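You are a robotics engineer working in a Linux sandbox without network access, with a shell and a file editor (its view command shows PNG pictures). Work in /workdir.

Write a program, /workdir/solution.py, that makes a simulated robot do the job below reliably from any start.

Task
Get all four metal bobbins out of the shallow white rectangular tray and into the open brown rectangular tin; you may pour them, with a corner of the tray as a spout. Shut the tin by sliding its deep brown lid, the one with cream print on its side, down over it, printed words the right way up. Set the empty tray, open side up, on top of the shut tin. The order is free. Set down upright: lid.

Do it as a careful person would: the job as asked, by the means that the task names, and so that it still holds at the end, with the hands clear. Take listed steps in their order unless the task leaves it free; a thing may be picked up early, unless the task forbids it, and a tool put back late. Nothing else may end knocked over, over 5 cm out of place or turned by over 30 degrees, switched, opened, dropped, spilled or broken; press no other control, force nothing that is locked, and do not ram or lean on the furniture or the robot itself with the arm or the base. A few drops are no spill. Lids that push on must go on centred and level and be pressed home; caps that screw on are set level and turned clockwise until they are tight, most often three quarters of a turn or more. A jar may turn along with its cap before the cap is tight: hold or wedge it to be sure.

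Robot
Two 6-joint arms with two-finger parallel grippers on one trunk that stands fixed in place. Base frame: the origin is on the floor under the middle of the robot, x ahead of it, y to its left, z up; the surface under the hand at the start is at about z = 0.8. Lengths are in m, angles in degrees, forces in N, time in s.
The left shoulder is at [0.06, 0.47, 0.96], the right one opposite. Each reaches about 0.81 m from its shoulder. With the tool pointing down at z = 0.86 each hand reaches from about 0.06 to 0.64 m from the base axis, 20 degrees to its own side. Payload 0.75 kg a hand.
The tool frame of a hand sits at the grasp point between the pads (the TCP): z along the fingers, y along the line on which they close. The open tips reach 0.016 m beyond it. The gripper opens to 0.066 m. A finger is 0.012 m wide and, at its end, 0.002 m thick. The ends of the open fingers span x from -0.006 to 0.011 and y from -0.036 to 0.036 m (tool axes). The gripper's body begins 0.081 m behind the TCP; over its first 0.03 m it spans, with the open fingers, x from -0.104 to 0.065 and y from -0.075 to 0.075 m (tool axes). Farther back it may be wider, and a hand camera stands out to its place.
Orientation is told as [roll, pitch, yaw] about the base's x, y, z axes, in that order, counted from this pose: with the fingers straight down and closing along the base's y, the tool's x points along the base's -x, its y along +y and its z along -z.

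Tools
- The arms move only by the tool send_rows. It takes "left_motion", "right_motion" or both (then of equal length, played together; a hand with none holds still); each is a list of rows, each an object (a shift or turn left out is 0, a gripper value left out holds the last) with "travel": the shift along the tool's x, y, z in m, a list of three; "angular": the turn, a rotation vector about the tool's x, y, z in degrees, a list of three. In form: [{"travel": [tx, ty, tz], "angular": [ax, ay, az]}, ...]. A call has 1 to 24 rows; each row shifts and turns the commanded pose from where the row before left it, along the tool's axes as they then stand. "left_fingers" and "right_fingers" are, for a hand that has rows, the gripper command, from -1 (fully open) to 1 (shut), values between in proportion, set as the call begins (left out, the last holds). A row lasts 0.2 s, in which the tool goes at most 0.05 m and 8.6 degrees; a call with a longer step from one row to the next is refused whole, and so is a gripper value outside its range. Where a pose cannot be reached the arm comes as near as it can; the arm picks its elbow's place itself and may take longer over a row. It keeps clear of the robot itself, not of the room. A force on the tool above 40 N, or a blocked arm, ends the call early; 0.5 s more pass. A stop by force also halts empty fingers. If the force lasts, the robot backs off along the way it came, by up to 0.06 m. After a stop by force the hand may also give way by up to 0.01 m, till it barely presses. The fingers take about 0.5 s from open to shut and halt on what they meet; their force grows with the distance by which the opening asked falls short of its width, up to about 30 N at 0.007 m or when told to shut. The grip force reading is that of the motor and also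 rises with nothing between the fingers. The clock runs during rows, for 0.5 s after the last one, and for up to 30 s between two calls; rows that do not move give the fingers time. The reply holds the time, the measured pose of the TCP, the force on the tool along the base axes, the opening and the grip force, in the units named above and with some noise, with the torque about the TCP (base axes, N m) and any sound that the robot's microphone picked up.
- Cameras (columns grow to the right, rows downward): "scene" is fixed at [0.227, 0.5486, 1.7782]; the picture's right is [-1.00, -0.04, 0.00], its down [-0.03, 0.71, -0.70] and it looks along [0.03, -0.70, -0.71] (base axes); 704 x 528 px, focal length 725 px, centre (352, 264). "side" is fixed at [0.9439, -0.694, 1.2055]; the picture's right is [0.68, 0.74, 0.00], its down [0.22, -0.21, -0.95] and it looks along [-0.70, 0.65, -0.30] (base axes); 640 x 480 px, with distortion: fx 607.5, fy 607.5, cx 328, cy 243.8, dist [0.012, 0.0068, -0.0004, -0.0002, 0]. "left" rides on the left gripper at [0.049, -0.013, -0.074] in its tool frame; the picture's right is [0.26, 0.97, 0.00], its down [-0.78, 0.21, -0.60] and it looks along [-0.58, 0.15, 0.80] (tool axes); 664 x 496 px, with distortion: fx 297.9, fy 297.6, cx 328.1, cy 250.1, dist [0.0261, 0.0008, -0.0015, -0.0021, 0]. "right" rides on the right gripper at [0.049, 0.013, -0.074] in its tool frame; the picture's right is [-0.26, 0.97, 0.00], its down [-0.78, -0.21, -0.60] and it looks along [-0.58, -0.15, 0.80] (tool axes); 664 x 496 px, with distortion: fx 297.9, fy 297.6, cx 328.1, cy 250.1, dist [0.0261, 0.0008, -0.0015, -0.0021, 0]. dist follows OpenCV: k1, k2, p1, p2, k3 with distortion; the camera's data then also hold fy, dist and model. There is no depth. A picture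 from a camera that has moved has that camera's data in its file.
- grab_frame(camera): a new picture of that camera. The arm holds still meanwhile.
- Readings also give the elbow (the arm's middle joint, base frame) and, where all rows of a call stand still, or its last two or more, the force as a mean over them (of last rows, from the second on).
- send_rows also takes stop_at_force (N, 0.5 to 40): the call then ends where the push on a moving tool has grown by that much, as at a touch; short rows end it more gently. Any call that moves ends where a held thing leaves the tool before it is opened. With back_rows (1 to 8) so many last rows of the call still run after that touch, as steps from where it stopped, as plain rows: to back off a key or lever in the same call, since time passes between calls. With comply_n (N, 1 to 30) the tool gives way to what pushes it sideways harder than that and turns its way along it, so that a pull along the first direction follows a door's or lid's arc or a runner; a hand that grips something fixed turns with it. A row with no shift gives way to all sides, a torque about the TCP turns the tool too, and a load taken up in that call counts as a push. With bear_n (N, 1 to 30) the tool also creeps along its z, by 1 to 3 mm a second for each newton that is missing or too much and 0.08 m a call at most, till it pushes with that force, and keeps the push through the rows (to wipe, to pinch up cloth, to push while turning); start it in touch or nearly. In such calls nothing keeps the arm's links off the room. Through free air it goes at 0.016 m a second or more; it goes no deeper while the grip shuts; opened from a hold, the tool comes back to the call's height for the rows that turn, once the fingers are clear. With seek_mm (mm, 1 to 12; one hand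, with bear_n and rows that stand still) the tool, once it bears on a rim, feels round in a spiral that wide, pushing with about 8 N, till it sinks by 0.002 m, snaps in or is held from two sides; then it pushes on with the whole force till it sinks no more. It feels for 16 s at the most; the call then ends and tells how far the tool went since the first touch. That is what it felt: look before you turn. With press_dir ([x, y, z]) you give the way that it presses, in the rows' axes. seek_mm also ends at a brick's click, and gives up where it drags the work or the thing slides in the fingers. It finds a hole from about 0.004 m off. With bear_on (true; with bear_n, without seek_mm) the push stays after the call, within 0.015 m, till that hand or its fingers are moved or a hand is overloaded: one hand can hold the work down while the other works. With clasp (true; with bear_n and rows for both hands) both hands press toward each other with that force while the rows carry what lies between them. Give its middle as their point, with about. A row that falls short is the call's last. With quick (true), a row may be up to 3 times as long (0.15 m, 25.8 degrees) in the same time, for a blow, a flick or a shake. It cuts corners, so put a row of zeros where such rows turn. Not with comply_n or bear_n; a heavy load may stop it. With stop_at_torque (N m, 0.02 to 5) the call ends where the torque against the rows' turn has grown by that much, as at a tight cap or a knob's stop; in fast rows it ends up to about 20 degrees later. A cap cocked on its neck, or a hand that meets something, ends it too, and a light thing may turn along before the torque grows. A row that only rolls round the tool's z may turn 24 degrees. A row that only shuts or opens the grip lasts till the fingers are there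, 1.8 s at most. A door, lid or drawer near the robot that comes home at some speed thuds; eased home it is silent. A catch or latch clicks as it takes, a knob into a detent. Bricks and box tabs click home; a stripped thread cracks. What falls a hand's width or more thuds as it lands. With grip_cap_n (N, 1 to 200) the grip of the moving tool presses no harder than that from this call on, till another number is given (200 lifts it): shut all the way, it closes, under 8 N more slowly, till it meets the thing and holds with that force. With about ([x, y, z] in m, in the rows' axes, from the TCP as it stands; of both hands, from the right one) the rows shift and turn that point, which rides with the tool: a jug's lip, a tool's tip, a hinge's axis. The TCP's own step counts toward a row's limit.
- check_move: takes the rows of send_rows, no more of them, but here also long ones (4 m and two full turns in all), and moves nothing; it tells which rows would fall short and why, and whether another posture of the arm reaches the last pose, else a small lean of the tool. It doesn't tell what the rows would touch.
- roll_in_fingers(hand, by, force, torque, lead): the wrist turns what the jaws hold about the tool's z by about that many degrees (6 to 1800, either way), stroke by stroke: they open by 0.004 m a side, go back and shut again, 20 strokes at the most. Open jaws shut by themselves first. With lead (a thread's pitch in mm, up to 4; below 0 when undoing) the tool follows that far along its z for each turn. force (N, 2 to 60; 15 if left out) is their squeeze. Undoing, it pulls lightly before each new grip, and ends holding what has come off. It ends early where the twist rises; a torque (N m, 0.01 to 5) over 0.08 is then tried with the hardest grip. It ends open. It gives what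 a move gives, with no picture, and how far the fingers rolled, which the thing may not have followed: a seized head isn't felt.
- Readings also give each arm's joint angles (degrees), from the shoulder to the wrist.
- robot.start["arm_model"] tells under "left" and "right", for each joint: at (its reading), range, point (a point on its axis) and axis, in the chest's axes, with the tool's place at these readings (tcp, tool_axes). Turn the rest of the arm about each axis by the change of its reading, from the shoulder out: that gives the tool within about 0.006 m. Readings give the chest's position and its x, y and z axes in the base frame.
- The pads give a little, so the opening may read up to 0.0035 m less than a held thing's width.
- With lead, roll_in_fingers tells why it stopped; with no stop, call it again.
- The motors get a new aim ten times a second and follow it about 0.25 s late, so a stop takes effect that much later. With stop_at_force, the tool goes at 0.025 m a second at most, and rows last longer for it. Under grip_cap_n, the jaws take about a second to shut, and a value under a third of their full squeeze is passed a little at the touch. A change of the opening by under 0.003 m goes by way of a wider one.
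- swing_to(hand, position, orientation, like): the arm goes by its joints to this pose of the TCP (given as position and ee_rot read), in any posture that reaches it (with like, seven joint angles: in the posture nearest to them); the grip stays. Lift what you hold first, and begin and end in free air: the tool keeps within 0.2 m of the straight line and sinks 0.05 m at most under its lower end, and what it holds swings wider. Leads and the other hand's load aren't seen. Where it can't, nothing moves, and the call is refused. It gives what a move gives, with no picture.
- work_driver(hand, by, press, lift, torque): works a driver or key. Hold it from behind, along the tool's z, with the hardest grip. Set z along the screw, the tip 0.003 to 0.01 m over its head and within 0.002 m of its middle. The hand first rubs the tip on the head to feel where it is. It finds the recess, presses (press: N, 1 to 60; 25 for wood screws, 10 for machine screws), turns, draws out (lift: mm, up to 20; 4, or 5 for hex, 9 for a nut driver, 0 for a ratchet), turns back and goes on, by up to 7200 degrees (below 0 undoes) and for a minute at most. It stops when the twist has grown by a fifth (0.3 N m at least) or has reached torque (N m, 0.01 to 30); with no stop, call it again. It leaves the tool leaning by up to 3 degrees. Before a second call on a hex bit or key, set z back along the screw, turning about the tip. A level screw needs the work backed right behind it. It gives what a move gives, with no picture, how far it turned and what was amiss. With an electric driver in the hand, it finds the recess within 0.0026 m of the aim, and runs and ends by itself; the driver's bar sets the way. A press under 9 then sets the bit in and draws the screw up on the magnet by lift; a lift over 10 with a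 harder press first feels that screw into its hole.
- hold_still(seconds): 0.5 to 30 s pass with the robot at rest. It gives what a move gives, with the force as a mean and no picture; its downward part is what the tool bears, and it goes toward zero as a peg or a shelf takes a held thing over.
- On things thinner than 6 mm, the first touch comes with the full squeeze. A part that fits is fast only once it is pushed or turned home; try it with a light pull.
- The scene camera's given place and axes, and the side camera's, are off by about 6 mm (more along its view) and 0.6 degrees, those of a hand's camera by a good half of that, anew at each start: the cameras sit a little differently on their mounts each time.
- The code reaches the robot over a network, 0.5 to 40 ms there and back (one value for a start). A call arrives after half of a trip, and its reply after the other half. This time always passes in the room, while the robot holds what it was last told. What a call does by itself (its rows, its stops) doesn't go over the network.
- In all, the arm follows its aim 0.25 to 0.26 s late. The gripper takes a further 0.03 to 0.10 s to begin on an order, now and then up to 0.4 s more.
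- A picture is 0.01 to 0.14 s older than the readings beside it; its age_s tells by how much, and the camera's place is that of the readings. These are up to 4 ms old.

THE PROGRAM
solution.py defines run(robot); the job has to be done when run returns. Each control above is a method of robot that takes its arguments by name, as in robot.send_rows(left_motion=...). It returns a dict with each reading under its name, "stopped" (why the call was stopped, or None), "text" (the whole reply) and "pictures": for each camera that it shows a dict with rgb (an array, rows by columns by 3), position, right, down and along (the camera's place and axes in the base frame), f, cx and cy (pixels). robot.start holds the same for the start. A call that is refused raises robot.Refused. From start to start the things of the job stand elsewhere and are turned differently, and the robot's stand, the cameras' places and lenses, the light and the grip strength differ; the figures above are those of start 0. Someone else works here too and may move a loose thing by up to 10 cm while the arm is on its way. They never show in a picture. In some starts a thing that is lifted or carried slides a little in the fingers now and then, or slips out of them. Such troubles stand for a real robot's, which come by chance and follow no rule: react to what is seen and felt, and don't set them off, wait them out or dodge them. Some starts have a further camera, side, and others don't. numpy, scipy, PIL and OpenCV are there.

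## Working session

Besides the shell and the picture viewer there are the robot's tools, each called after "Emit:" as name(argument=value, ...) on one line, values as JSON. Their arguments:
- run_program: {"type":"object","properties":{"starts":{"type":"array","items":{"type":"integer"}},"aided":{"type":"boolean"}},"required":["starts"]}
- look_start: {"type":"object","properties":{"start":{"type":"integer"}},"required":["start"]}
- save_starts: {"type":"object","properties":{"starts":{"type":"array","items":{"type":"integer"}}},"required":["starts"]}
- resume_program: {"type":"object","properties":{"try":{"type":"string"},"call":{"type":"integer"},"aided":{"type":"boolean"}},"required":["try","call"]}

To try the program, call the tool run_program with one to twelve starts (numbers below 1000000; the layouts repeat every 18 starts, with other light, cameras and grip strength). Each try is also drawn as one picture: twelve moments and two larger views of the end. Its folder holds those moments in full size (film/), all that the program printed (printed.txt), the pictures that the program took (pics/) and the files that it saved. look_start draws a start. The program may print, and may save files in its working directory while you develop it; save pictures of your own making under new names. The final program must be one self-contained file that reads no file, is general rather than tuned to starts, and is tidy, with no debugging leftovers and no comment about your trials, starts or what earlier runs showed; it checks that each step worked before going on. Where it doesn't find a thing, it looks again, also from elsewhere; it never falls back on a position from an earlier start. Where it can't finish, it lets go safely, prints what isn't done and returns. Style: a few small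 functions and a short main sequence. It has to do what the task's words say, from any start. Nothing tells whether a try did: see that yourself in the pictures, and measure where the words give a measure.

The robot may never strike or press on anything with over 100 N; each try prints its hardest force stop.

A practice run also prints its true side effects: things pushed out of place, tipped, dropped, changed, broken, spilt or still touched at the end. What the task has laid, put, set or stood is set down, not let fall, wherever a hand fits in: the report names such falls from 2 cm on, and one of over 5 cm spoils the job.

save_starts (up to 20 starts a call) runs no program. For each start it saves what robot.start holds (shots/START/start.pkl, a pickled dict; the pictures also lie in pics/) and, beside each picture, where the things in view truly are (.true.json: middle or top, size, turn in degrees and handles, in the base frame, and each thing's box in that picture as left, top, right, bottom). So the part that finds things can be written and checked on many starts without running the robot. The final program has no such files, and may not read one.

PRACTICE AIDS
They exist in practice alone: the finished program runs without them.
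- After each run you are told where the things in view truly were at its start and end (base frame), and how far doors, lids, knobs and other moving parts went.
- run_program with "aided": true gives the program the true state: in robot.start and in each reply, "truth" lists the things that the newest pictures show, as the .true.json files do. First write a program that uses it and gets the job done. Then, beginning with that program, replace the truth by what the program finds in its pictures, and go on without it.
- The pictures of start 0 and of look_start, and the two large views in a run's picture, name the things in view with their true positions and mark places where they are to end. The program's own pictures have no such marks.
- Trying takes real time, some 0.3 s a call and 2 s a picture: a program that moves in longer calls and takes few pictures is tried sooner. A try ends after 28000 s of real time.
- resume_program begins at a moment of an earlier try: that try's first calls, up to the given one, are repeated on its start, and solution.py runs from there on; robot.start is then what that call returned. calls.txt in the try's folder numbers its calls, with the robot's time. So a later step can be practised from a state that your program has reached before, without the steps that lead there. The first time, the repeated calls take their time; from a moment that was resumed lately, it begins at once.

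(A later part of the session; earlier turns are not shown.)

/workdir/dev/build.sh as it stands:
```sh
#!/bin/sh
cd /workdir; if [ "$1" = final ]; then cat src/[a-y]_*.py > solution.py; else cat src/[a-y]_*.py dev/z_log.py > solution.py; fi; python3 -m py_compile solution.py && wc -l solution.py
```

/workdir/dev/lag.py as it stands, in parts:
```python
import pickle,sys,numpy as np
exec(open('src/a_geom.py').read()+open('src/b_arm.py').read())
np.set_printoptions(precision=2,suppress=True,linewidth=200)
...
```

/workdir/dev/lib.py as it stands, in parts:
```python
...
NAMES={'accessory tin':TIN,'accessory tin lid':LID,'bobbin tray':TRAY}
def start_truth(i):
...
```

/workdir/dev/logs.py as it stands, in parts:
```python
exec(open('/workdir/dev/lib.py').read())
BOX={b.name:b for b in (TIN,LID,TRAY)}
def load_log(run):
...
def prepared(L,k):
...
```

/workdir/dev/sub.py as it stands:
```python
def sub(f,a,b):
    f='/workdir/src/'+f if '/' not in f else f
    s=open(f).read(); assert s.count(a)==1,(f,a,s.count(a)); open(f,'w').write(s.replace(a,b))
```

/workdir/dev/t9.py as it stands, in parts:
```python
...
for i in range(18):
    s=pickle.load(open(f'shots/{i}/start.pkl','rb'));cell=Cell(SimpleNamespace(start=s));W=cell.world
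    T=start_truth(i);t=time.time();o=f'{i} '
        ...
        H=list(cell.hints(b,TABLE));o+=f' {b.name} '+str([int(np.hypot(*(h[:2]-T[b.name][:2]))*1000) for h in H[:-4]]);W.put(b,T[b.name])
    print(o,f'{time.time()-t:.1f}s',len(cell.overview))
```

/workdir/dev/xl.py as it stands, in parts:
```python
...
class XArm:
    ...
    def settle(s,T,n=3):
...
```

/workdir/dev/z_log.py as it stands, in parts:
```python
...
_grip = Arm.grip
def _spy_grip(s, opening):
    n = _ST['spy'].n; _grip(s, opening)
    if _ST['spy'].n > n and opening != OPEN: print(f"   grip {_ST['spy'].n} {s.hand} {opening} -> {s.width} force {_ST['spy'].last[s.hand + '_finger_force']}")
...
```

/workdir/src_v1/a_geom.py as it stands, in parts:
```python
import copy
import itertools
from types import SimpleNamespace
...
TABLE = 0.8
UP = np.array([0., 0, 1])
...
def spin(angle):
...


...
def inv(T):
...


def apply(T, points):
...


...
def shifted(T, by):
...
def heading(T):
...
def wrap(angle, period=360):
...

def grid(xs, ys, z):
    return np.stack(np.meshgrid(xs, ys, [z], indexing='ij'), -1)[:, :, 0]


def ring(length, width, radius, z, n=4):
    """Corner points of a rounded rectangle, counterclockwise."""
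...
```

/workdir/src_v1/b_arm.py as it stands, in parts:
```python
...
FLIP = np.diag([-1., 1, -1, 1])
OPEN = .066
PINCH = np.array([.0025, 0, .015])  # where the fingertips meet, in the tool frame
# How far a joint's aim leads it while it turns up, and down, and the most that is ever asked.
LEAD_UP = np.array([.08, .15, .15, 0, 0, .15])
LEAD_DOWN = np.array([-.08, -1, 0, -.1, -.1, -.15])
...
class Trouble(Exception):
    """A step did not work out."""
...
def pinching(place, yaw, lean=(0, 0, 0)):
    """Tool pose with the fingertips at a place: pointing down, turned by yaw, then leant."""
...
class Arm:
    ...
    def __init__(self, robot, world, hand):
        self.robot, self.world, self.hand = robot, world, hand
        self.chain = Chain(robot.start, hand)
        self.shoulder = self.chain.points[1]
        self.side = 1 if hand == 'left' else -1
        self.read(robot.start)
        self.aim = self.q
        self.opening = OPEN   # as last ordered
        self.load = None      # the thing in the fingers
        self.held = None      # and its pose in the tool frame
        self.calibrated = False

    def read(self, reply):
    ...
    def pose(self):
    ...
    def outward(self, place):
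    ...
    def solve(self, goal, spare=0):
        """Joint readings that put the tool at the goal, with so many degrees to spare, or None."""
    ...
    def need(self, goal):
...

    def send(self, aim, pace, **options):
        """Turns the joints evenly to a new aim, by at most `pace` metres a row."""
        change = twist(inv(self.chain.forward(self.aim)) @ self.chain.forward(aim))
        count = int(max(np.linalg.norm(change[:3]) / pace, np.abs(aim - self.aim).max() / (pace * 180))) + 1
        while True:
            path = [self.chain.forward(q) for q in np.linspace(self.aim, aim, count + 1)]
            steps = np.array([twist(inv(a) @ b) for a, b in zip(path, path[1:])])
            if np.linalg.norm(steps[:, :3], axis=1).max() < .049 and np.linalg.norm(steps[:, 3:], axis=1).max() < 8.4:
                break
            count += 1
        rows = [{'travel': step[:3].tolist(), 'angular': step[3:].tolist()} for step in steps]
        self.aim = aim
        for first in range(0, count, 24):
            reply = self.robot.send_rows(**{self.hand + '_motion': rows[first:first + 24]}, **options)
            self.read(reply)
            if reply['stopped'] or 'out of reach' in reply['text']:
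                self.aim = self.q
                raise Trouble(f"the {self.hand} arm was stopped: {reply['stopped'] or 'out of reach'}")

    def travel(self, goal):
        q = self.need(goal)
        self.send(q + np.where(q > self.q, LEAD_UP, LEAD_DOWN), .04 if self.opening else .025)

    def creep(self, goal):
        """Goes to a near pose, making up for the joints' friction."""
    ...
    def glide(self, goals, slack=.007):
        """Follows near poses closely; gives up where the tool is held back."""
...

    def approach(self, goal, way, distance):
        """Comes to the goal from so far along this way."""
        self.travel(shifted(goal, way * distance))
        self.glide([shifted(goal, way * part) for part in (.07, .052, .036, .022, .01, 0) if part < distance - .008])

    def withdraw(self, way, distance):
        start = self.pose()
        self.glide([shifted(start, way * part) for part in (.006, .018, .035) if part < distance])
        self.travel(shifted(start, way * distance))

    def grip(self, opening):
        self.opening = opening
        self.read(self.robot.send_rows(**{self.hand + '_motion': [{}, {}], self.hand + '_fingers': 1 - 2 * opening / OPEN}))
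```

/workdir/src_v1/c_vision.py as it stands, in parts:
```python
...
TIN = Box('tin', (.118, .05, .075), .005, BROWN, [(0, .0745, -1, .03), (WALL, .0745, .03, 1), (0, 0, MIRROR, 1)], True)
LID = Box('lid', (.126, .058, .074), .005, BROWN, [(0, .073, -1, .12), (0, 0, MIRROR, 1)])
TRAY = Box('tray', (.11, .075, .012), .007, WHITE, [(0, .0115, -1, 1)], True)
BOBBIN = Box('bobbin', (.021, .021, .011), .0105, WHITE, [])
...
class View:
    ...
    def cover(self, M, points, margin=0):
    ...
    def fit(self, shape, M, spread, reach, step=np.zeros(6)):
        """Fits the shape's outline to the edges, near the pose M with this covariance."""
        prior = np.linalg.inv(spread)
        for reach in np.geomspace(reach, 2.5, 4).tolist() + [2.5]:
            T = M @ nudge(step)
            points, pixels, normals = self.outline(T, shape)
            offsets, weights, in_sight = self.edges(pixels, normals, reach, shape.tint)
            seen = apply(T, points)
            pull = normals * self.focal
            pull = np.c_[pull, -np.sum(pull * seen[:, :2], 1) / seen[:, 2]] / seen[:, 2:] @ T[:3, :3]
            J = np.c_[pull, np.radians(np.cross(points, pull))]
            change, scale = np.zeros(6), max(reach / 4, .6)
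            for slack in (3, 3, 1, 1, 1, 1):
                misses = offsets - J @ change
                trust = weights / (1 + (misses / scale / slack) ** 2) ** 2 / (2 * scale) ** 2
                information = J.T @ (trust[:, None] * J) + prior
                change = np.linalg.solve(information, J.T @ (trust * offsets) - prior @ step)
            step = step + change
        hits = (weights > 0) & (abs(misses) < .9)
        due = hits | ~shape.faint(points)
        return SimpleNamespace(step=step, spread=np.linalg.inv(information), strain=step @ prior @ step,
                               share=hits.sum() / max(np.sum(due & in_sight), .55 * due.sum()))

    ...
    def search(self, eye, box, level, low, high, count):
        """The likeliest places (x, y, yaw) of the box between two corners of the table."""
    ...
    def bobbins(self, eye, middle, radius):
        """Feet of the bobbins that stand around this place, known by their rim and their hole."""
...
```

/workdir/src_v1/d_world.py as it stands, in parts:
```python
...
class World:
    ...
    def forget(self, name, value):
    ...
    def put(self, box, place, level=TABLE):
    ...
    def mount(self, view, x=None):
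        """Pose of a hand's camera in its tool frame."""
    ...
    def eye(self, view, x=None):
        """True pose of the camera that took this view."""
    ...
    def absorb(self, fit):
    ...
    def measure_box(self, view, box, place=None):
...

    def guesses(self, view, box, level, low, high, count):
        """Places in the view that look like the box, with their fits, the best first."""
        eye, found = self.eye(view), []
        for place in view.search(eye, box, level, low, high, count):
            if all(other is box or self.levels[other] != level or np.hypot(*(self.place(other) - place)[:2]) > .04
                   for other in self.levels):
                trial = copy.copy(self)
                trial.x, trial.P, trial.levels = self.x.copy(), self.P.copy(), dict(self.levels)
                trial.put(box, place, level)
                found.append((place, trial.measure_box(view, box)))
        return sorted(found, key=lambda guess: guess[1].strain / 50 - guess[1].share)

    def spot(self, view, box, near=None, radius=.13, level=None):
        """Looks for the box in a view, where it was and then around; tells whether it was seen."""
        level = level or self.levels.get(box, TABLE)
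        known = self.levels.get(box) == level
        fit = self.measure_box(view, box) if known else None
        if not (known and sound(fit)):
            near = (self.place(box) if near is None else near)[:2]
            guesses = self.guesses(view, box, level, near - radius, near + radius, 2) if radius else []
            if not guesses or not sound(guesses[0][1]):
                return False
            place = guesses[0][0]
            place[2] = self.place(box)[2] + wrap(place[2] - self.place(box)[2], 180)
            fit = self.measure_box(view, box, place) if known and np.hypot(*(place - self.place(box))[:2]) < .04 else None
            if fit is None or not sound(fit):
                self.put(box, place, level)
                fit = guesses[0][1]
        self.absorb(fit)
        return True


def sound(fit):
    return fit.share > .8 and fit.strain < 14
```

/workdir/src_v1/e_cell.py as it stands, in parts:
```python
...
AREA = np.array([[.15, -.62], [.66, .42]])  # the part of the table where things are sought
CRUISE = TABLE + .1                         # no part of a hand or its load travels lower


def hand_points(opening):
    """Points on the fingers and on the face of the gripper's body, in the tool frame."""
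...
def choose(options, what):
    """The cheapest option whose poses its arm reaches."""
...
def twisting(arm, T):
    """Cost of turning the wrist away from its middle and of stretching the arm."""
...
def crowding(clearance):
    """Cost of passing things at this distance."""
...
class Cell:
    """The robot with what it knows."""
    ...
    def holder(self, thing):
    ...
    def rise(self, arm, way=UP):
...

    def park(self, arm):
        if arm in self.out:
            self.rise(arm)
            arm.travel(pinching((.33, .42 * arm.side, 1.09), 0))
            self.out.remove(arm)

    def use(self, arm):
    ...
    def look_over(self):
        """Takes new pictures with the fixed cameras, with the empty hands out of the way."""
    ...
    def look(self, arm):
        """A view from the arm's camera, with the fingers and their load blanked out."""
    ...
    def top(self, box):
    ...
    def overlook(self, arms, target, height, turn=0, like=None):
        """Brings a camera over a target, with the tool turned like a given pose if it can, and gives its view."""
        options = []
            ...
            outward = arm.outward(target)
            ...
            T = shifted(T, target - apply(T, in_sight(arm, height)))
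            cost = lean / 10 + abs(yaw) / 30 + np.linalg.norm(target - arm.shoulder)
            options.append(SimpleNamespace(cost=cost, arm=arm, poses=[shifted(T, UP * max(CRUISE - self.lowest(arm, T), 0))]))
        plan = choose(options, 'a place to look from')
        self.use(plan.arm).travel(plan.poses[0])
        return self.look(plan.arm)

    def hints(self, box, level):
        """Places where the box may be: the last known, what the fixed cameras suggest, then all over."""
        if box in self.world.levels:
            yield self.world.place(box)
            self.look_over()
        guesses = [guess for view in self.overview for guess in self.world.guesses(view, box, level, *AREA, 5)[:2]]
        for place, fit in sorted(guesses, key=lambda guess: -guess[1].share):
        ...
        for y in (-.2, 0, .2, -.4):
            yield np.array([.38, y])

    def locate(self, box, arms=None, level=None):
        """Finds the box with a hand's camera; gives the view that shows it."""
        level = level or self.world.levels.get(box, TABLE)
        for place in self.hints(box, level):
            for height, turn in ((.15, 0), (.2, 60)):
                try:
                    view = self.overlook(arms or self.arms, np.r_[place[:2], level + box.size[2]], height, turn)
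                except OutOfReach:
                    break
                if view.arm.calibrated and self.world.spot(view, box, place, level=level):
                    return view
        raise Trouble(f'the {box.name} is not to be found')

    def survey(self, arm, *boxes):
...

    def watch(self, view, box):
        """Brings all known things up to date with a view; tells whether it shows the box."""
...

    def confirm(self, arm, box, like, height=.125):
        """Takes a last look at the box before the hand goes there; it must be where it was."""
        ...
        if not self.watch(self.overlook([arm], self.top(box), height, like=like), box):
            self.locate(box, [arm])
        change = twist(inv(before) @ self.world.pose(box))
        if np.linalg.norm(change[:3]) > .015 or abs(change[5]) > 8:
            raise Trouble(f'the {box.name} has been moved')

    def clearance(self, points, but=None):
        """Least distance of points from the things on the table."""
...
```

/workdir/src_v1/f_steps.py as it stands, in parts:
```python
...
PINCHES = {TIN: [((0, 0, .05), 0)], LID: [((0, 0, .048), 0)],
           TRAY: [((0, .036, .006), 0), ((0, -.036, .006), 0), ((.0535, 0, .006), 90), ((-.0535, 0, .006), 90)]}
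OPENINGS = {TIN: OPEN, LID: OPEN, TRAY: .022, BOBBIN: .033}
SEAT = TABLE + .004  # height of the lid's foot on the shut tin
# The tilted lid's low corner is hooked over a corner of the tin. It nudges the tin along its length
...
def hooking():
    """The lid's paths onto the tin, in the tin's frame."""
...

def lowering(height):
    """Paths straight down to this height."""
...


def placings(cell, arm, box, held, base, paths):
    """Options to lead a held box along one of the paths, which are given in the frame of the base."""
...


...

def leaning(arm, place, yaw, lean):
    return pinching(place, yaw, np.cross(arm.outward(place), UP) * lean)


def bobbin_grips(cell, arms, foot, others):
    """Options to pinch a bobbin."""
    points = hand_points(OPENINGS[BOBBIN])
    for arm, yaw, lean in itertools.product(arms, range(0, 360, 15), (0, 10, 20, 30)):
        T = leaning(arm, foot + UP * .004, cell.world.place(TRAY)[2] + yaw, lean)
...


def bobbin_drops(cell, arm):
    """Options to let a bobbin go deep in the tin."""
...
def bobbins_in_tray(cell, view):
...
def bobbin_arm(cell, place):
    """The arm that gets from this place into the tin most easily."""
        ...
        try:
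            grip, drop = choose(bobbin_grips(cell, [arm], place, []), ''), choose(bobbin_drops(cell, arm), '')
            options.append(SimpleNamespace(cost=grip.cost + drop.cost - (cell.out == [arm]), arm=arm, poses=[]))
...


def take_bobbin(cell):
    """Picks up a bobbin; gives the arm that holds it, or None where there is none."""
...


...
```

View /workdir/start0/pics/000_scene.png

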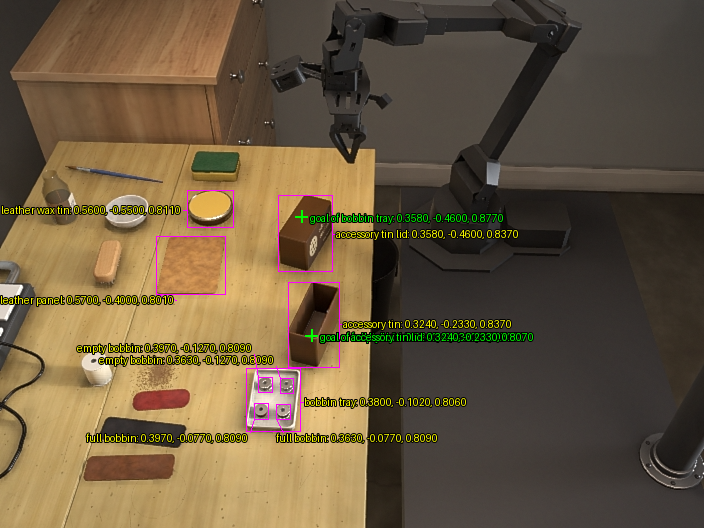

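```bash
cd /workdir; python3 - <<'E'
exec(open('/workdir/dev/sub.py').read())
# ---- arm
sub('b_arm.py',"OPEN = .066\n","OPEN, EMPTY = .066, .001  # the widest opening, and one below which nothing is held\n")
sub('b_arm.py',"""        self.held = None      # and its pose in the tool frame
""","""        self.held = None      # its pose in the tool frame
        self.source = None    # and where it stood
""")
sub('b_arm.py',"""                raise Trouble(f"the {self.hand} arm was stopped: {reply['stopped'] or 'out of reach'}")
""","""                raise Trouble(reply['stopped'] or f'the {self.hand} arm fell short')
            if self.load and self.width < EMPTY:
                raise Trouble(f'the {self.load.name} has slipped out')
""")
sub('b_arm.py',"""        self.aim = aim
        for first in range(0, count, 24):
""","""        for first in range(0, count, 24):
""")
sub('b_arm.py',"""            self.read(reply)
            if reply['stopped'] or 'out of reach' in reply['text']:
                self.aim = self.q
                raise Trouble(reply['stopped'] or f'the {self.hand} arm fell short')
            if self.load and self.width < EMPTY:
                raise Trouble(f'the {self.load.name} has slipped out')
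""","""            self.read(reply)
            if reply['stopped'] or 'out of reach' in reply['text']:
                self.aim = self.q
                raise Trouble(reply['stopped'] or f'the {self.hand} arm fell short')
        self.aim = aim
        if self.load and self.width < EMPTY:
            raise Trouble(f'the {self.load.name} has slipped out')
""")
sub('b_arm.py',"""    def withdraw(self, way, distance):
        start = self.pose()
        self.glide([shifted(start, way * part) for part in (.006, .018, .035) if part < distance])
        self.travel(shifted(start, way * distance))
""","""    def settle(self, goal):
        \"\"\"Creeps on where friction has left the fingertips short of the goal.\"\"\"
        for _ in range(2):
            miss = apply(self.pose(), PINCH) - apply(goal, PINCH)
            if np.linalg.norm(miss[:2]) > .003 or miss[2] > .002:
                self.glide([goal], .004)

    def withdraw(self, way, distance):
        start = self.pose()
        while self.solve(shifted(start, way * distance)) is None and way @ self.outward(start[:3, 3]) > -1:
            way = way - .2 * self.outward(start[:3, 3])
        self.glide([shifted(start, way * part) for part in (.006, .018, .035) if part < distance])
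        self.travel(shifted(start, way * distance))
""")
# ---- vision
sub('c_vision.py',"""strain=step @ prior @ step,
                               share=""","""strain=step @ prior @ step,
                               points=points[hits], share=""")
sub('d_world.py',"""            if not guesses or not sound(guesses[0][1]):
""","""            if not guesses or not telling(guesses[0][1]):
""")
sub('d_world.py',"""    return fit.share > .8 and fit.strain < 14
""","""    return fit.share > .8 and fit.strain < 14


def telling(fit):
    \"\"\"Whether a sound fit shows both long sides, so that tin and lid cannot be taken for each other.\"\"\"
    across = fit.points[abs(fit.points[:, 0]) < .05, 1]
    return sound(fit) and min(np.sum(across > 0), np.sum(across < 0)) > 9
""")
E
tail -c 200 src/d_world.py; python3 - <<'E'
exec(open('/workdir/dev/logs.py').read())
import glob
# how telling are the fits of the right and the wrong box in all logged hand views?
for run in ['runs/007_start0','runs/008_start3','runs/008_start4','runs/008_start8']:
    s,L=load_log(run)
    for k,e in enumerate(L):
        if not e['arm'] or not e['things']: continue
        e,v,W,items=prepared(L,k)
        if e['load']: v.cover(inv(W.mount(v))@e['load'][1],BOX[e['load'][0]].corners,4)
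        o=''
        for t in e['things']:
            if t['name'] in('accessory tin','accessory tin lid') and abs(t['centre'][2]-.837)<.003:
                for b in (TIN,LID):
                    W2=copy.copy(W);W2.levels={}
                    g=W2.guesses(v,b,TABLE,np.array(t['centre'][:2])-.02,np.array(t['centre'][:2])+.02,1)[0][1]
                    a=g.points[abs(g.points[:,0])<.05,1]
                    if sound(g): o+=f" | {'ok ' if NAMES[t['name']] is b else 'WRONG'} {b.name} {g.share:.2f} {min((a>0).sum(),(a<0).sum())} {'T' if telling(g) else '-'}"
        if o: print(run[-6:],e['n'],o)
E
```

```text
th long sides, so that tin and lid cannot be taken for each other."""
    across = fit.points[abs(fit.points[:, 0]) < .05, 1]
    return sound(fit) and min(np.sum(across > 0), np.sum(across < 0)) > 9
start0 4  | ok  tin 0.99 15 T
start0 21  | ok  lid 0.86 15 T
start0 24  | ok  tin 0.88 20 T | WRONG tin 0.94 0 - | ok  lid 0.96 0 -
start0 26  | ok  tin 1.00 27 T
start0 29  | ok  tin 0.81 9 -
start0 51  | ok  tin 0.97 20 T
start0 82  | ok  tin 1.00 16 T
start0 98  | ok  tin 0.98 0 -
start0 113  | ok  tin 0.97 19 T
start0 144  | ok  tin 0.97 18 T
start0 161  | ok  lid 0.98 25 T
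start0 163  | ok  tin 0.99 20 T | ok  lid 1.00 27 T
start0 165  | ok  lid 1.00 25 T
start0 180  | ok  tin 0.98 13 T
start0 229  | WRONG lid 1.00 0 -
start3 3  | ok  tin 1.00 8 -
start3 8  | WRONG tin 1.00 1 -
start3 10  | ok  tin 0.97 21 T | WRONG lid 0.96 0 - | ok  lid 1.00 27 T
start3 14  | ok  tin 1.00 10 T | ok  lid 1.00 27 T
start3 16  | ok  tin 0.98 8 -
start3 19  | WRONG tin 1.00 0 - | ok  lid 0.88 15 T
start3 41  | ok  tin 1.00 10 T
start3 72  | ok  tin 0.98 12 T
start3 103  | ok  tin 1.00 12 T
start3 134  | ok  tin 0.97 10 T
start3 152  | ok  tin 1.00 24 T
start3 154  | ok  tin 1.00 27 T
start3 157  | ok  lid 0.94 23 T
start3 159  | ok  tin 0.98 0 - | WRONG lid 0.96 0 - | ok  lid 0.95 26 T
start3 161  | ok  tin 0.97 27 T | WRONG lid 0.92 0 - | ok  lid 0.99 27 T
start3 170  | ok  tin 0.93 26 T | WRONG lid 0.83 0 - | ok  lid 0.99 27 T
start3 183  | ok  tin 1.00 0 -
start3 219  | ok  tin 1.00 1 -
start3 254  | WRONG lid 1.00 0 -
start3 256  | WRONG lid 0.98 0 -
start3 258  | WRONG lid 0.90 0 -
start3 260  | WRONG lid 0.90 0 -
start3 262  | WRONG lid 1.00 0 -
start3 264  | WRONG lid 1.00 0 -
start3 269  | WRONG lid 0.95 0 -
start3 273  | WRONG lid 0.98 0 -
start3 275  | WRONG lid 0.88 0 -
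start3 277  | WRONG lid 0.95 17 T
start3 279  | WRONG lid 0.93 0 -
start3 281  | WRONG lid 0.81 12 T
start3 283  | WRONG lid 0.95 0 -
start3 289  | ok  tin 1.00 0 - | WRONG lid 0.95 0 -
start3 291  | ok  tin 1.00 0 - | WRONG lid 1.00 0 -
start3 293  | WRONG lid 0.96 20 T
start3 299  | WRONG lid 1.00 0 -
start3 306  | WRONG lid 0.98 0 -
start3 310  | WRONG lid 0.98 0 -
start3 312  | WRONG lid 0.91 0 -
start3 314  | WRONG lid 0.93 16 T
start3 318  | WRONG lid 0.84 11 T
start3 320  | WRONG lid 0.95 0 -
start3 326  | WRONG lid 0.93 0 -
start3 328  | ok  tin 1.00 0 - | WRONG lid 0.98 0 -
start3 330  | WRONG lid 0.99 21 T
start4 3  | ok  tin 1.00 27 T
start4 6  | ok  tin 1.00 23 T | WRONG lid 0.85 23 T
start4 8  | ok  tin 0.98 22 T
start4 11  | ok  lid 0.82 27 T
start4 16  | ok  tin 1.00 27 T
start4 110  | ok  tin 1.00 22 T
start8 3  | WRONG tin 1.00 0 -
start8 6  | ok  tin 0.98 4 - | WRONG lid 0.96 0 -
start8 8  | WRONG lid 1.00 0 -
start8 10  | ok  tin 1.00 8 -
start8 12  | ok  tin 0.94 26 T
start8 14  | ok  tin 0.98 9 -
start8 16  | ok  tin 0.95 21 T
start8 18  | ok  tin 1.00 27 T
start8 20  | ok  tin 0.99 27 T | WRONG lid 0.81 0 - | WRONG tin 0.93 0 -
```

```bash
cd /workdir; python3 - <<'E'
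exec(open('/workdir/dev/sub.py').read())
s=open('src/d_world.py').read()
a=s.index("    def guesses(self")
s=s[:a]+'''    def suppose(self, view, box, place, level):
        """The fit that the box would have at a new place."""
        trial = copy.copy(self)
        trial.x, trial.P, trial.levels = self.x.copy(), self.P.copy(), dict(self.levels)
        trial.put(box, place, level)
        return trial.measure_box(view, box)

    def guesses(self, view, box, level, low, high, count):
        """Free places in the view that look like the box, with their fits, the best first."""
        taken = [self.place(other) for other in self.levels if other is not box and abs(self.levels[other] - level) < .01]
        found = [(place, self.suppose(view, box, place, level))
                 for place in view.search(self.eye(view), box, level, low, high, count)
                 if all(apart(place, other) > .04 for other in taken)]
        return sorted(found, key=lambda guess: -merit(guess[1]))

    def discover(self, view, box, level, near, radius):
        """Where the view surely shows the box near a place, or None."""
        for place, fit in self.guesses(view, box, level, near[:2] - radius, near[:2] + radius, 2):
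            rivals = [self.suppose(view, twin, place, level) for twin in (TIN, LID) if twin.tint is box.tint]
            if telling(fit) and all(merit(rival) <= merit(fit) for rival in rivals if telling(rival)):
                place[2] = self.place(box)[2] + wrap(place[2] - self.place(box)[2], 180)
                return place
        return None

    def spot(self, view, box, near=None, radius=.13, level=None):
        """Looks for the box in a view, where it was and then around; tells whether it was seen."""
        level = level or self.levels.get(box, TABLE)
        known = self.levels.get(box) == level
        fit = self.measure_box(view, box) if known else None
        if not (known and sound(fit)):
            place = self.discover(view, box, level, self.place(box) if near is None else near, radius) if radius else None
            if place is None:
                return False
            fit = self.measure_box(view, box, place) if known and apart(place, self.place(box)) < .04 else None
            if fit is None or not sound(fit):
                self.put(box, place, level)
                fit = self.measure_box(view, box)
        self.absorb(fit)
        return True


def merit(fit):
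    return fit.share - fit.strain / 50


def sound(fit):
    return fit.share > .8 and fit.strain < 14


def telling(fit):
    """Whether a sound fit shows both long sides, which tells the tin from its lid."""
    across = fit.points[abs(fit.points[:, 0]) < .05, 1]
    return sound(fit) and min(np.sum(across > 0), np.sum(across < 0)) > 5
'''
open('src/d_world.py','w').write(s)
sub('a_geom.py',"def grid(xs",'''def apart(a, b):
    """Distance between two places as seen from above."""
    return np.hypot(a[0] - b[0], a[1] - b[1])


def grid(xs''')
sub('e_cell.py','''        if box in self.world.levels:
            yield self.world.place(box)
            self.look_over()
''','''        if self.world.place(box).any():
            yield self.world.place(box)
            self.look_over()
''')
sub('e_cell.py',"            yield np.array([.38, y])\n","            yield np.array([.38, y, 0])\n")
sub('e_cell.py','''    def locate(self, box, arms=None, level=None):
        """Finds the box with a hand's camera; gives the view that shows it."""
        level = level or self.world.levels.get(box, TABLE)
        for place in self.hints(box, level):
            for height, turn in ((.15, 0), (.2, 60)):
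                try:
                    view = self.overlook(arms or self.arms, np.r_[place[:2], level + box.size[2]], height, turn)
                except OutOfReach:
                    break
                if view.arm.calibrated and self.world.spot(view, box, place, level=level):
                    return view
        raise Trouble(f'the {box.name} is not to be found')
''','''    def locate(self, box, arms=None):
        """Finds the box with a hand's camera; gives the view that shows it."""
        level = self.world.levels.get(box, TABLE)
        for place in self.hints(box, level):
            target = np.r_[place[:2], level + box.size[2]]
            for height, turn in ((.15, 0), (.2, 90)):
                try:
                    view = self.overlook(arms or self.arms, target, height, pinching(target, wrap(place[2] + turn, 180)))
                except OutOfReach:
                    view = self.overlook([arm for arm in self.arms if not arm.load], target, height)
                if view.arm.calibrated and self.world.spot(view, box, place, level=level):
                    return view
        raise Trouble(f'the {box.name} is not to be found')
''')
E
grep -n "overlook" src/*.py
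```

```text
src/e_cell.py:124:    def overlook(self, arms, target, height, turn=0, like=None):
src/e_cell.py:156:                    view = self.overlook(arms or self.arms, target, height, pinching(target, wrap(place[2] + turn, 180)))
src/e_cell.py:158:                    view = self.overlook([arm for arm in self.arms if not arm.load], target, height)
src/e_cell.py:169:                    self.watch(self.overlook([arm], self.top(box), height, turn), box)
src/e_cell.py:180:        if not self.watch(self.overlook([arm], self.top(box), height, like=like), box):
src/f_steps.py:100:        if cell.world.spot(cell.overlook([arm], cell.top(box), height, turn), box, radius=.03):
src/f_steps.py:158:    view = cell.overlook([arm], plan.foot + BOBBIN.size * UP, .1, like=plan.poses[0])
```

```bash
cd /workdir; python3 - <<'E'
exec(open('/workdir/dev/sub.py').read())
s=open('src/e_cell.py').read()
a=s.index("    def locate(self"); b=s.index("    def watch(self")
s=s[:a]+'''    def seek(self, box, place, level, radius=.13):
        """Looks for the box around a place with a hand's camera; gives the view that shows it, or None."""
        target = np.r_[place[:2], level + box.size[2]]
        for height, turn in ((.15, 0), (.2, 70), (.17, -30)):
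            view = self.overlook(self.arms, target, height, like=pinching(target, wrap(place[2] + turn, 180)))
            if view.arm.calibrated and self.world.spot(view, box, place, radius, level):
                return view
        return None

    def locate(self, box):
        """Finds the box; gives the view that shows it."""
        level = self.world.levels.get(box, TABLE)
        for place in self.hints(box, level):
            with contextlib.suppress(OutOfReach):
                if view := self.seek(box, place, level):
                    return view
        raise Trouble(f'the {box.name} is not to be found')

    def know(self, *boxes):
        for box in boxes:
            if box not in self.world.levels and not self.holder(box):
                self.locate(box)

    def survey(self, arm, *boxes):
        """Looks at each box from several sides, once, which also shows the errors of that arm."""
        for box in boxes:
            if (arm, box) not in self.surveyed:
                for height, turn in ((.2, -80), (.14, 80)):
                    self.watch(self.overlook([arm], self.top(box), height, turn), box)
                self.surveyed.add((arm, box))

'''+s[b:]
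open('src/e_cell.py','w').write(s)
sub('a_geom.py',"import copy\n","import contextlib\nimport copy\n")
sub('e_cell.py',"            self.locate(box, [arm])\n","            self.locate(box)\n")
sub('e_cell.py',"""            raise Trouble(f'the {box.name} has been moved')
""","""            raise Trouble(f'the {box.name} has been moved')
        self.use(arm)
""")
sub('e_cell.py',"cost = lean / 10 + abs(yaw) / 30 + np.linalg.norm(target - arm.shoulder)","cost = lean / 10 + abs(yaw) / 30 + np.linalg.norm(target - arm.shoulder) + 1.5 * (arm not in self.out)")
sub('e_cell.py',"""        self.use(plan.arm).travel(plan.poses[0])
        return self.look(plan.arm)
""","""        arm = self.use(plan.arm)
        arm.travel(plan.poses[0], None if arm.load else OPEN)
        return self.look(arm)
""")
sub('e_cell.py',"""    def park(self, arm):""",'''    def unload(self, arm):
        """Notes that the load is no longer held, and where it was last; it has yet to be seen there."""
        T = arm.pose() @ arm.held
        if arm.load is not BOBBIN:
            self.world.forget(arm.load.name, (*T[:2, 3], heading(T)))
        arm.load = None

    def let_go(self, arm):
        arm.grip(OPENINGS[arm.load])
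        self.unload(arm)
        self.rise(arm, -arm.pose()[:3, 2])

    def park(self, arm):''')
sub('e_cell.py',"# no part of a hand or its load travels lower\n","# no part of a hand or its load travels lower\nOPENINGS = {TIN: OPEN, LID: OPEN, TRAY: .022, BOBBIN: .033}\n")
sub('f_steps.py',"OPENINGS = {TIN: OPEN, LID: OPEN, TRAY: .022, BOBBIN: .033}\n","")
sub('b_arm.py','''    def send(self, aim, pace, **options):
        """Turns the joints evenly to a new aim, by at most `pace` metres a row."""
''','''    def command(self, rows, opening):
        """Plays rows; the fingers go to the opening meanwhile, unless that is None."""
        order = {self.hand + '_motion': rows}
        if opening not in (None, self.opening):
            order[self.hand + '_fingers'], self.opening = 1 - 2 * opening / OPEN, opening
        reply = self.robot.send_rows(**order)
        self.read(reply)
        if reply['stopped'] or 'out of reach' in reply['text']:
            self.aim = self.q
            raise Trouble(reply['stopped'] or f'the {self.hand} arm fell short')

    def send(self, aim, pace, opening=None):
        """Turns the joints evenly to a new aim, by at most `pace` metres a row."""
''')
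sub('b_arm.py','''            reply = self.robot.send_rows(**{self.hand + '_motion': rows[first:first + 24]}, **options)
            self.read(reply)
            if reply['stopped'] or 'out of reach' in reply['text']:
                self.aim = self.q
                raise Trouble(reply['stopped'] or f'the {self.hand} arm fell short')
''','''            self.command(rows[first:first + 24], opening)
''')
sub('b_arm.py','''    def travel(self, goal):
        q = self.need(goal)
        self.send(q + np.where(q > self.q, LEAD_UP, LEAD_DOWN), .04 if self.opening else .025)
''','''    def travel(self, goal, opening=None):
        q = self.need(goal)
        self.send(q + np.where(q > self.q, LEAD_UP, LEAD_DOWN), .025 if self.load else .04, opening)
''')
sub('b_arm.py','''    def approach(self, goal, way, distance):
        """Comes to the goal from so far along this way."""
        self.travel(shifted(goal, way * distance))
''','''    def approach(self, goal, way, distance, opening=None):
        """Comes to the goal from so far along this way."""
        self.travel(shifted(goal, way * distance), opening)
''')
sub('b_arm.py','''        self.opening = opening
        self.read(self.robot.send_rows(**{self.hand + '_motion': [{}, {}], self.hand + '_fingers': 1 - 2 * opening / OPEN}))
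''','''        self.command([{}, {}], opening)
''')

s=open('src/f_steps.py').read()
a=s.index("def lowering(")
s=s[:a]+'''def lowering(T):
    """The path straight down to a pose."""
    return [shifted(T, UP * gap) for gap in (.035, .022, .012, .005, 0)]


def placings(arm, held, frame, paths):
    """Options to lead a held box along one of the paths, which are given in this frame."""
    for path in paths:
        tools = [frame @ step @ inv(held) for step in path]
        yield SimpleNamespace(cost=twisting(arm, tools[1]) + twisting(arm, tools[-1]), arm=arm, path=path,
                              poses=[shifted(tools[0], UP * .02), tools[-1]] + tools[::4])


def takings(cell, box, base, paths):
    """Options to pick the box up such that it can be led along one of the paths, given in the base's frame."""
    points = hand_points(OPENINGS[box])
    for (place, yaw), flip, lean in itertools.product(PINCHES[box], (0, 180), range(-30, 31, 10)):
        grip = pinching(place, yaw + flip, apply(spin(yaw), (0, lean, 0)))
        T = cell.world.pose(box) @ grip
        cost = abs(lean) / 10 + yaw / 180 + crowding(cell.clearance(apply(T, points), box))
        for arm in cell.arms:
            for then in placings(arm, inv(grip), cell.world.pose(base), paths):
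                yield SimpleNamespace(cost=cost + twisting(arm, T) + then.cost, arm=arm, grip=grip,
                                      poses=[T, T @ pose(-.1 * UP), shifted(T, .1 * UP)] + then.poses)


def seize(cell, arm, thing, source, grip):
    """Brings the fingers down around a thing, shuts them and lifts it."""
    goal = source @ grip
    arm.approach(goal, -goal[:3, 2], CRUISE + .01 - goal[2, 3] if thing in (TRAY, BOBBIN) else .06, OPENINGS[thing])
    arm.settle(goal)
    arm.grip(0)
    low, high = WIDTHS[thing]
    if not low < arm.width < high:
        raise Trouble(f'the fingers missed the {thing.name}')
    arm.load, arm.held, arm.source = thing, inv(grip), source
    cell.world.levels.pop(thing, None)
    cell.rise(arm)


def take(cell, box, base, paths):
    """Picks the box up, unless it is held, for one of the paths; gives the arm that holds it."""
    cell.know(base, box)
    if not cell.holder(box):
        cell.survey(choose(takings(cell, box, base, paths), f'the {box.name}').arm, base, box)
        plan = choose(takings(cell, box, base, paths), f'the {box.name}')
        cell.confirm(plan.arm, box, plan.poses[0])
        seize(cell, plan.arm, box, cell.world.pose(box), plan.grip)
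    return cell.holder(box)


def lead(arm, path):
    """Leads the load along a path."""
    tools = [step @ inv(arm.held) for step in path]
    arm.travel(shifted(tools[0], UP * max(.02, CRUISE - path[0][2, 3])))
    arm.glide(tools)


def bring(cell, box, base, paths):
    """Takes the box and leads it along one of the paths onto the base; gives the arm that holds it."""
    world, arm = cell.world, take(cell, box, base, paths)
    plan = choose(placings(arm, arm.held, world.pose(base), paths), f'the {base.name}')
    cell.confirm(arm, base, plan.poses[1])
    world.forget(base.name, world.place(base))
    lead(arm, [world.pose(base) @ step for step in plan.path])
    return arm


def fetch(cell, box):
    """Moves a box to a free place that both arms reach."""
    cell.know(box)
    world = cell.world
    places = [place for place in grid(np.arange(.3, .42, .03), np.arange(-.15, .16, .03), TABLE).reshape(-1, 3)
              if cell.clearance(place + ring(.13, .13, .065, 0), box) > .03]
    place = min(places, key=lambda place: apart(place, MIDDLE) + .3 * apart(place, world.place(TIN)))
    paths = [lowering(pose(place, (0, 0, yaw))) for yaw in range(0, 360, 30)]
    arm = take(cell, box, box, inv(world.pose(box)) @ np.array(paths))
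    lead(arm, choose(placings(arm, arm.held, np.eye(4), paths), 'a free place').path)
    cell.let_go(arm)


def put_back(cell, arm):
    lead(cell.use(arm), lowering(arm.source))
    cell.let_go(arm)


'''+s[s.index("def leaning("):]
a=s.index("def take_bobbin(")
s=s[:a]+'''def find_bobbins(cell):
    """Feet of bobbins that are not yet in the tin."""
    feet = bobbins_in_tray(cell, cell.locate(TRAY))
    for turn in (-70, 70) if cell.loose else ():
        if not feet:
            view = cell.overlook(cell.arms, cell.top(TRAY), .12, turn)
            feet = bobbins_in_tray(cell, view) if cell.watch(view, TRAY) else []
    return feet


def take_bobbin(cell, feet):
    """Picks up one of these bobbins."""
    arm = bobbin_arm(cell, np.mean(feet, 0))
    plan = choose([grip for foot in feet for grip in bobbin_grips(cell, [arm], foot, feet)], 'a bobbin')
    view = cell.overlook([arm], plan.foot + BOBBIN.size * UP, .1, like=plan.poses[0])
    cell.watch(view, None)
    feet = view.bobbins(cell.world.eye(view), plan.foot, .022)
    if not feet:
        raise Trouble('the bobbin is no longer there')
    seize(cell, arm, BOBBIN, pose(feet[0]), shifted(plan.poses[0], -plan.foot))


def drop_bobbin(cell, arm):
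    cell.confirm(arm, TIN, choose(bobbin_drops(cell, arm), 'the tin').poses[0], .075)
    goal = choose(bobbin_drops(cell, arm), 'the tin').poses[0]
    arm.approach(goal, -goal[:3, 2], .07)
    cell.loose -= 1
    cell.let_go(arm)


def fill_tin(cell):
    cell.know(LID, TIN, TRAY)
    for _ in range(8):
        if not cell.holder(BOBBIN):
            cell.survey(bobbin_arm(cell, cell.top(TRAY)), TIN, TRAY)
            feet = find_bobbins(cell)
            if not feet:
                return
            take_bobbin(cell, feet)
        drop_bobbin(cell, cell.holder(BOBBIN))
    raise Trouble('there are still bobbins about')


def is_shut(cell):
    """Whether the lid stands home where the tin was, and the tin nowhere else."""
    world, place = cell.world, cell.world.place(LID)
    if cell.holder(LID) or apart(place, world.place(TIN)) > .04:
        return False
    world.levels.pop(TIN, None)
    if not cell.seek(LID, place, SEAT, .03):
        return False
    cell.look_over()
    hints = [hint for view in cell.overview for hint, fit in world.guesses(view, TIN, TABLE, place[:2] - .14, place[:2] + .14, 3)
             if sound(fit)]
    if any(cell.seek(TIN, hint, TABLE, .03) for hint in hints):
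        del world.levels[LID]
    return LID in world.levels


def shut_tin(cell):
    if not is_shut(cell):
        arm = bring(cell, LID, TIN, list(hooking()))
        arm.creep(shifted(arm.pose(), -.005 * UP))
        if (arm.pose() @ arm.held)[2, 3] > SEAT + .006:
            raise Trouble('the lid did not go home')
        arm.creep(shifted(arm.pose(), .001 * UP))
        cell.let_go(arm)
        if not is_shut(cell):
            raise Trouble('the tin is not shut')


def is_stacked(cell):
    place = cell.world.place(TRAY)
    near = not cell.holder(TRAY) and apart(place, cell.world.place(LID)) < .04
    return near and cell.seek(TRAY, place, SEAT + LID.size[2], .03)


def stack_tray(cell):
    if not is_stacked(cell):
        cell.let_go(bring(cell, TRAY, LID, [lowering(pose(LID.size * UP, (0, 0, flip))) for flip in (0, 180)]))
        if not is_stacked(cell):
            raise Trouble('the tray is not on the tin')


def recover(cell):
    """Gets the hands clear after a mishap."""
    for arm in cell.out:
        if arm.load and arm.width < EMPTY:
            cell.unload(arm)
        if not arm.load and not arm.opening:
            arm.grip(min(arm.width + .012, OPEN))
        cell.rise(arm)


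def persist(cell, step, movable):
    """Tries a step till it works; where the arms do not reach, the movable boxes are fetched nearer in turn."""
    trouble = None
    for _ in range(10):
        try:
            recover(cell)
            if isinstance(trouble, OutOfReach):
                if holders := [arm for arm in cell.arms if arm.load]:
                    put_back(cell, holders[0])
                elif movable:
                    fetch(cell, movable.pop(0))
            step(cell)
            return True
        except (Trouble, cell.robot.Refused) as error:
            print(error)
            trouble = error
    return False


def finish(cell):
    """Sets down what is still held and parks the arms."""
    for _ in range(3):
        with contextlib.suppress(Trouble, cell.robot.Refused):
            recover(cell)
            for arm in cell.arms:
                if arm.load:
                    put_back(cell, arm)
            cell.use(None)
            return


def run(robot):
    cell = Cell(robot)
    steps = [(fill_tin, [TRAY, TIN]), (shut_tin, [LID, TIN]), (stack_tray, [TRAY])]
    while steps and persist(cell, *steps[0]):
        steps.pop(0)
    finish(cell)
    for step, _ in steps:
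        print('not done:', step.__name__.replace('_', ' the '))
'''
open('src/f_steps.py','w').write(s)
sub('f_steps.py',"SEAT = TABLE","WIDTHS = {TIN: (.044, .054), LID: (.053, .062), TRAY: (EMPTY, .006), BOBBIN: (.007, .025)}  # as read when held\nMIDDLE = (.3, 0)\nSEAT = TABLE")
sub('/workdir/dev/z_log.py',"def _spy_grip(s, opening):","def _spy_grip(s, opening):")
E
sh dev/build.sh; sed -i 's/placings(cell, /placings(/' dev/t7.py; grep -n "def lead" -A6 src/f_steps.py
```

```text
1239 solution.py
82:def lead(arm, path):
83-    """Leads the load along a path."""
84-    tools = [step @ inv(arm.held) for step in path]
85-    arm.travel(shifted(tools[0], UP * max(.02, CRUISE - path[0][2, 3])))
86-    arm.glide(tools)
87-
88-
```

```bash
cd /workdir; python3 - <<'E'
exec(open('/workdir/dev/sub.py').read())
sub('f_steps.py',"            cell.survey(bobbin_arm(cell, cell.top(TRAY)), TIN, TRAY)\n","")
sub('f_steps.py',"    cell.know(LID, TIN, TRAY)\n","    cell.know(LID, TIN)\n")
sub('f_steps.py',"""    arm = bobbin_arm(cell, np.mean(feet, 0))
    plan = choose([grip for foot in feet for grip in bobbin_grips(cell, [arm], foot, feet)], 'a bobbin')
""","""    arm = bobbin_arm(cell, np.mean(feet, 0))
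    plan = choose([grip for foot in feet for grip in bobbin_grips(cell, arm, foot, feet)], 'a bobbin')
    cell.survey(arm, TIN, TRAY)
""")
sub('f_steps.py',"def bobbin_grips(cell, arms, foot","def bobbin_grips(cell, arm, foot")
sub('f_steps.py',"for arm, yaw, lean in itertools.product(arms, range(0, 360, 15), (0, 10, 20, 30)):","for yaw, lean in itertools.product(range(0, 360, 15), (0, 10, 20, 30)):")
sub('f_steps.py',"bobbin_grips(cell, [arm], place, [])","bobbin_grips(cell, arm, place, [])")
E
sh dev/build.sh
cat > dev/t11.py <<'E'
exec(open('/workdir/dev/lib.py').read())
for i in range(18):
    s=pickle.load(open(f'shots/{i}/start.pkl','rb'));cell=Cell(SimpleNamespace(start=s));W=cell.world
    T=start_truth(i);t=time.time();o=f'{i} '
    H=list(cell.hints(LID,TABLE));o+=' lid hints '+str([int(apart(h,T['lid'])*1000) for h in H[:-4]])
    W.put(LID,T['lid']);H=list(cell.hints(TIN,TABLE));o+=' tin hints '+str([int(apart(h,T['tin'])*1000) for h in H[:-4]])
    for v in cell.overview:
        p=T['tin'][:2]+[.05,.05]
        o+=f' | {v.camera} '+str([(int(apart(h,T['tin'])*1000),round(float(f.share),2),int(f.strain)) for h,f in W.guesses(v,TIN,TABLE,p-.14,p+.14,3)])
    print(o,f'{time.time()-t:.1f}s')
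E
python3 dev/t11.py
```

```text
1239 solution.py
0  lid hints [9, 218, 217, 235] tin hints [6, 6, 14, 11] | scene [(4, 1.0, 0), (7, 1.0, 0), (19, 0.61, 0)] | side [(2, 0.91, 0), (13, 0.93, 3), (28, 0.26, 0)] 6.1s
1  lid hints [18, 5, 2, 216] tin hints [18, 4, 6, 52] | scene [(18, 1.0, 0), (2, 1.0, 1), (5, 0.54, 0)] | side [(6, 0.92, 0), (54, 0.45, 0), (47, 0.43, 0)] 6.8s
2  lid hints [7, 5, 263, 261] tin hints [5, 8, 9, 22] | scene [(8, 0.9, 1), (31, 0.38, 0), (48, 0.18, 0)] | side [(6, 0.97, 0), (35, 0.46, 2), (26, 0.22, 0)] 6.6s
3  lid hints [14, 25, 253, 258] tin hints [2, 10, 5, 9] | scene [(10, 0.96, 3), (0, 0.96, 4), (15, 0.27, 0)] | side [(11, 0.91, 0), (5, 0.91, 0), (136, 0.5, 2)] 6.5s
4  lid hints [9, 16, 160, 178] tin hints [3, 9, 277, 11] | scene [(7, 1.0, 1), (15, 1.0, 1), (237, 0.29, 0)] | side [(12, 0.89, 1), (7, 0.88, 1), (14, 0.25, 0)] 6.2s
5  lid hints [19, 6, 269, 267] tin hints [15, 6, 5, 8] | scene [(15, 0.98, 1), (7, 0.67, 0), (23, 0.42, 0)] | side [(5, 0.81, 0), (90, 0.38, 1), (59, 0.19, 0)] 6.3s
6  lid hints [8, 16, 9, 211] tin hints [11, 5, 7, 6] | scene [(6, 0.93, 0), (22, 0.67, 0), (14, 0.63, 0)] | side [(6, 1.0, 0), (9, 0.97, 2), (7, 0.79, 3)] 6.1s
7  lid hints [14, 25, 244, 229] tin hints [13, 18, 9, 11] | scene [(13, 1.0, 0), (16, 1.0, 0), (12, 0.78, 1)] | side [(1, 1.0, 0), (9, 1.0, 0), (60, 0.61, 0)] 6.0s
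8  lid hints [6, 22, 26, 199] tin hints [23, 21, 9, 173] | scene [(9, 0.88, 2), (1, 0.88, 2), (18, 0.55, 3)] | side [(24, 0.91, 0), (32, 0.91, 0), (21, 0.91, 1)] 6.5s
9  lid hints [5, 10, 2, 194] tin hints [10, 4, 2, 13] | scene [(4, 0.99, 0), (22, 1.0, 0), (8, 0.99, 0)] | side [(3, 0.91, 0), (6, 0.9, 0), (35, 0.7, 0)] 7.0s
10  lid hints [133, 23, 32, 138] tin hints [6, 12, 42, 41] | scene [(5, 1.0, 0), (35, 0.5, 0), (13, 0.34, 0)] | side [(98, 0.73, 0), (44, 0.54, 0), (42, 0.5, 0)] 6.1s
11  lid hints [10, 1, 13, 224] tin hints [8, 2, 363, 693] | scene [(8, 1.0, 1), (40, 0.28, 0)] | side [(26, 0.9, 0), (2, 0.83, 0)] 6.7s
12  lid hints [12, 31, 280, 275] tin hints [9, 27, 13, 25] | scene [(8, 0.89, 0), (24, 0.59, 1), (22, 0.54, 0)] | side [(26, 0.85, 0), (63, 0.52, 2), (59, 0.5, 1)] 6.5s
13  lid hints [18, 17, 194, 203] tin hints [2, 13, 8, 20] | scene [(13, 1.0, 0), (0, 0.95, 1), (20, 0.55, 0)] | side [(8, 0.95, 0), (26, 0.94, 0), (119, 0.26, 0)] 6.3s
14  lid hints [2, 211, 209, 218] tin hints [5, 5, 1, 633] | scene [(4, 0.98, 1), (20, 0.4, 0), (54, 0.23, 0)] | side [(2, 0.9, 0), (7, 0.9, 0), (15, 0.9, 0)] 6.7s
15  lid hints [8, 142, 136, 139] tin hints [11, 22, 8, 12] | scene [(8, 0.93, 1), (25, 0.4, 0), (91, 0.35, 0)] | side [(12, 0.99, 0), (21, 0.98, 0), (34, 0.41, 0)] 7.1s
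16  lid hints [5, 241, 181, 176] tin hints [10, 17, 8, 14] | scene [(10, 0.98, 0), (16, 0.98, 1)] | side [(14, 0.81, 1), (115, 0.67, 1), (39, 0.46, 0)] 7.0s
17  lid hints [8, 8, 131, 128] tin hints [4, 2, 540, 25] | scene [(5, 0.87, 1)] | side [(4, 0.83, 2), (7, 0.84, 4)] 7.2s
```

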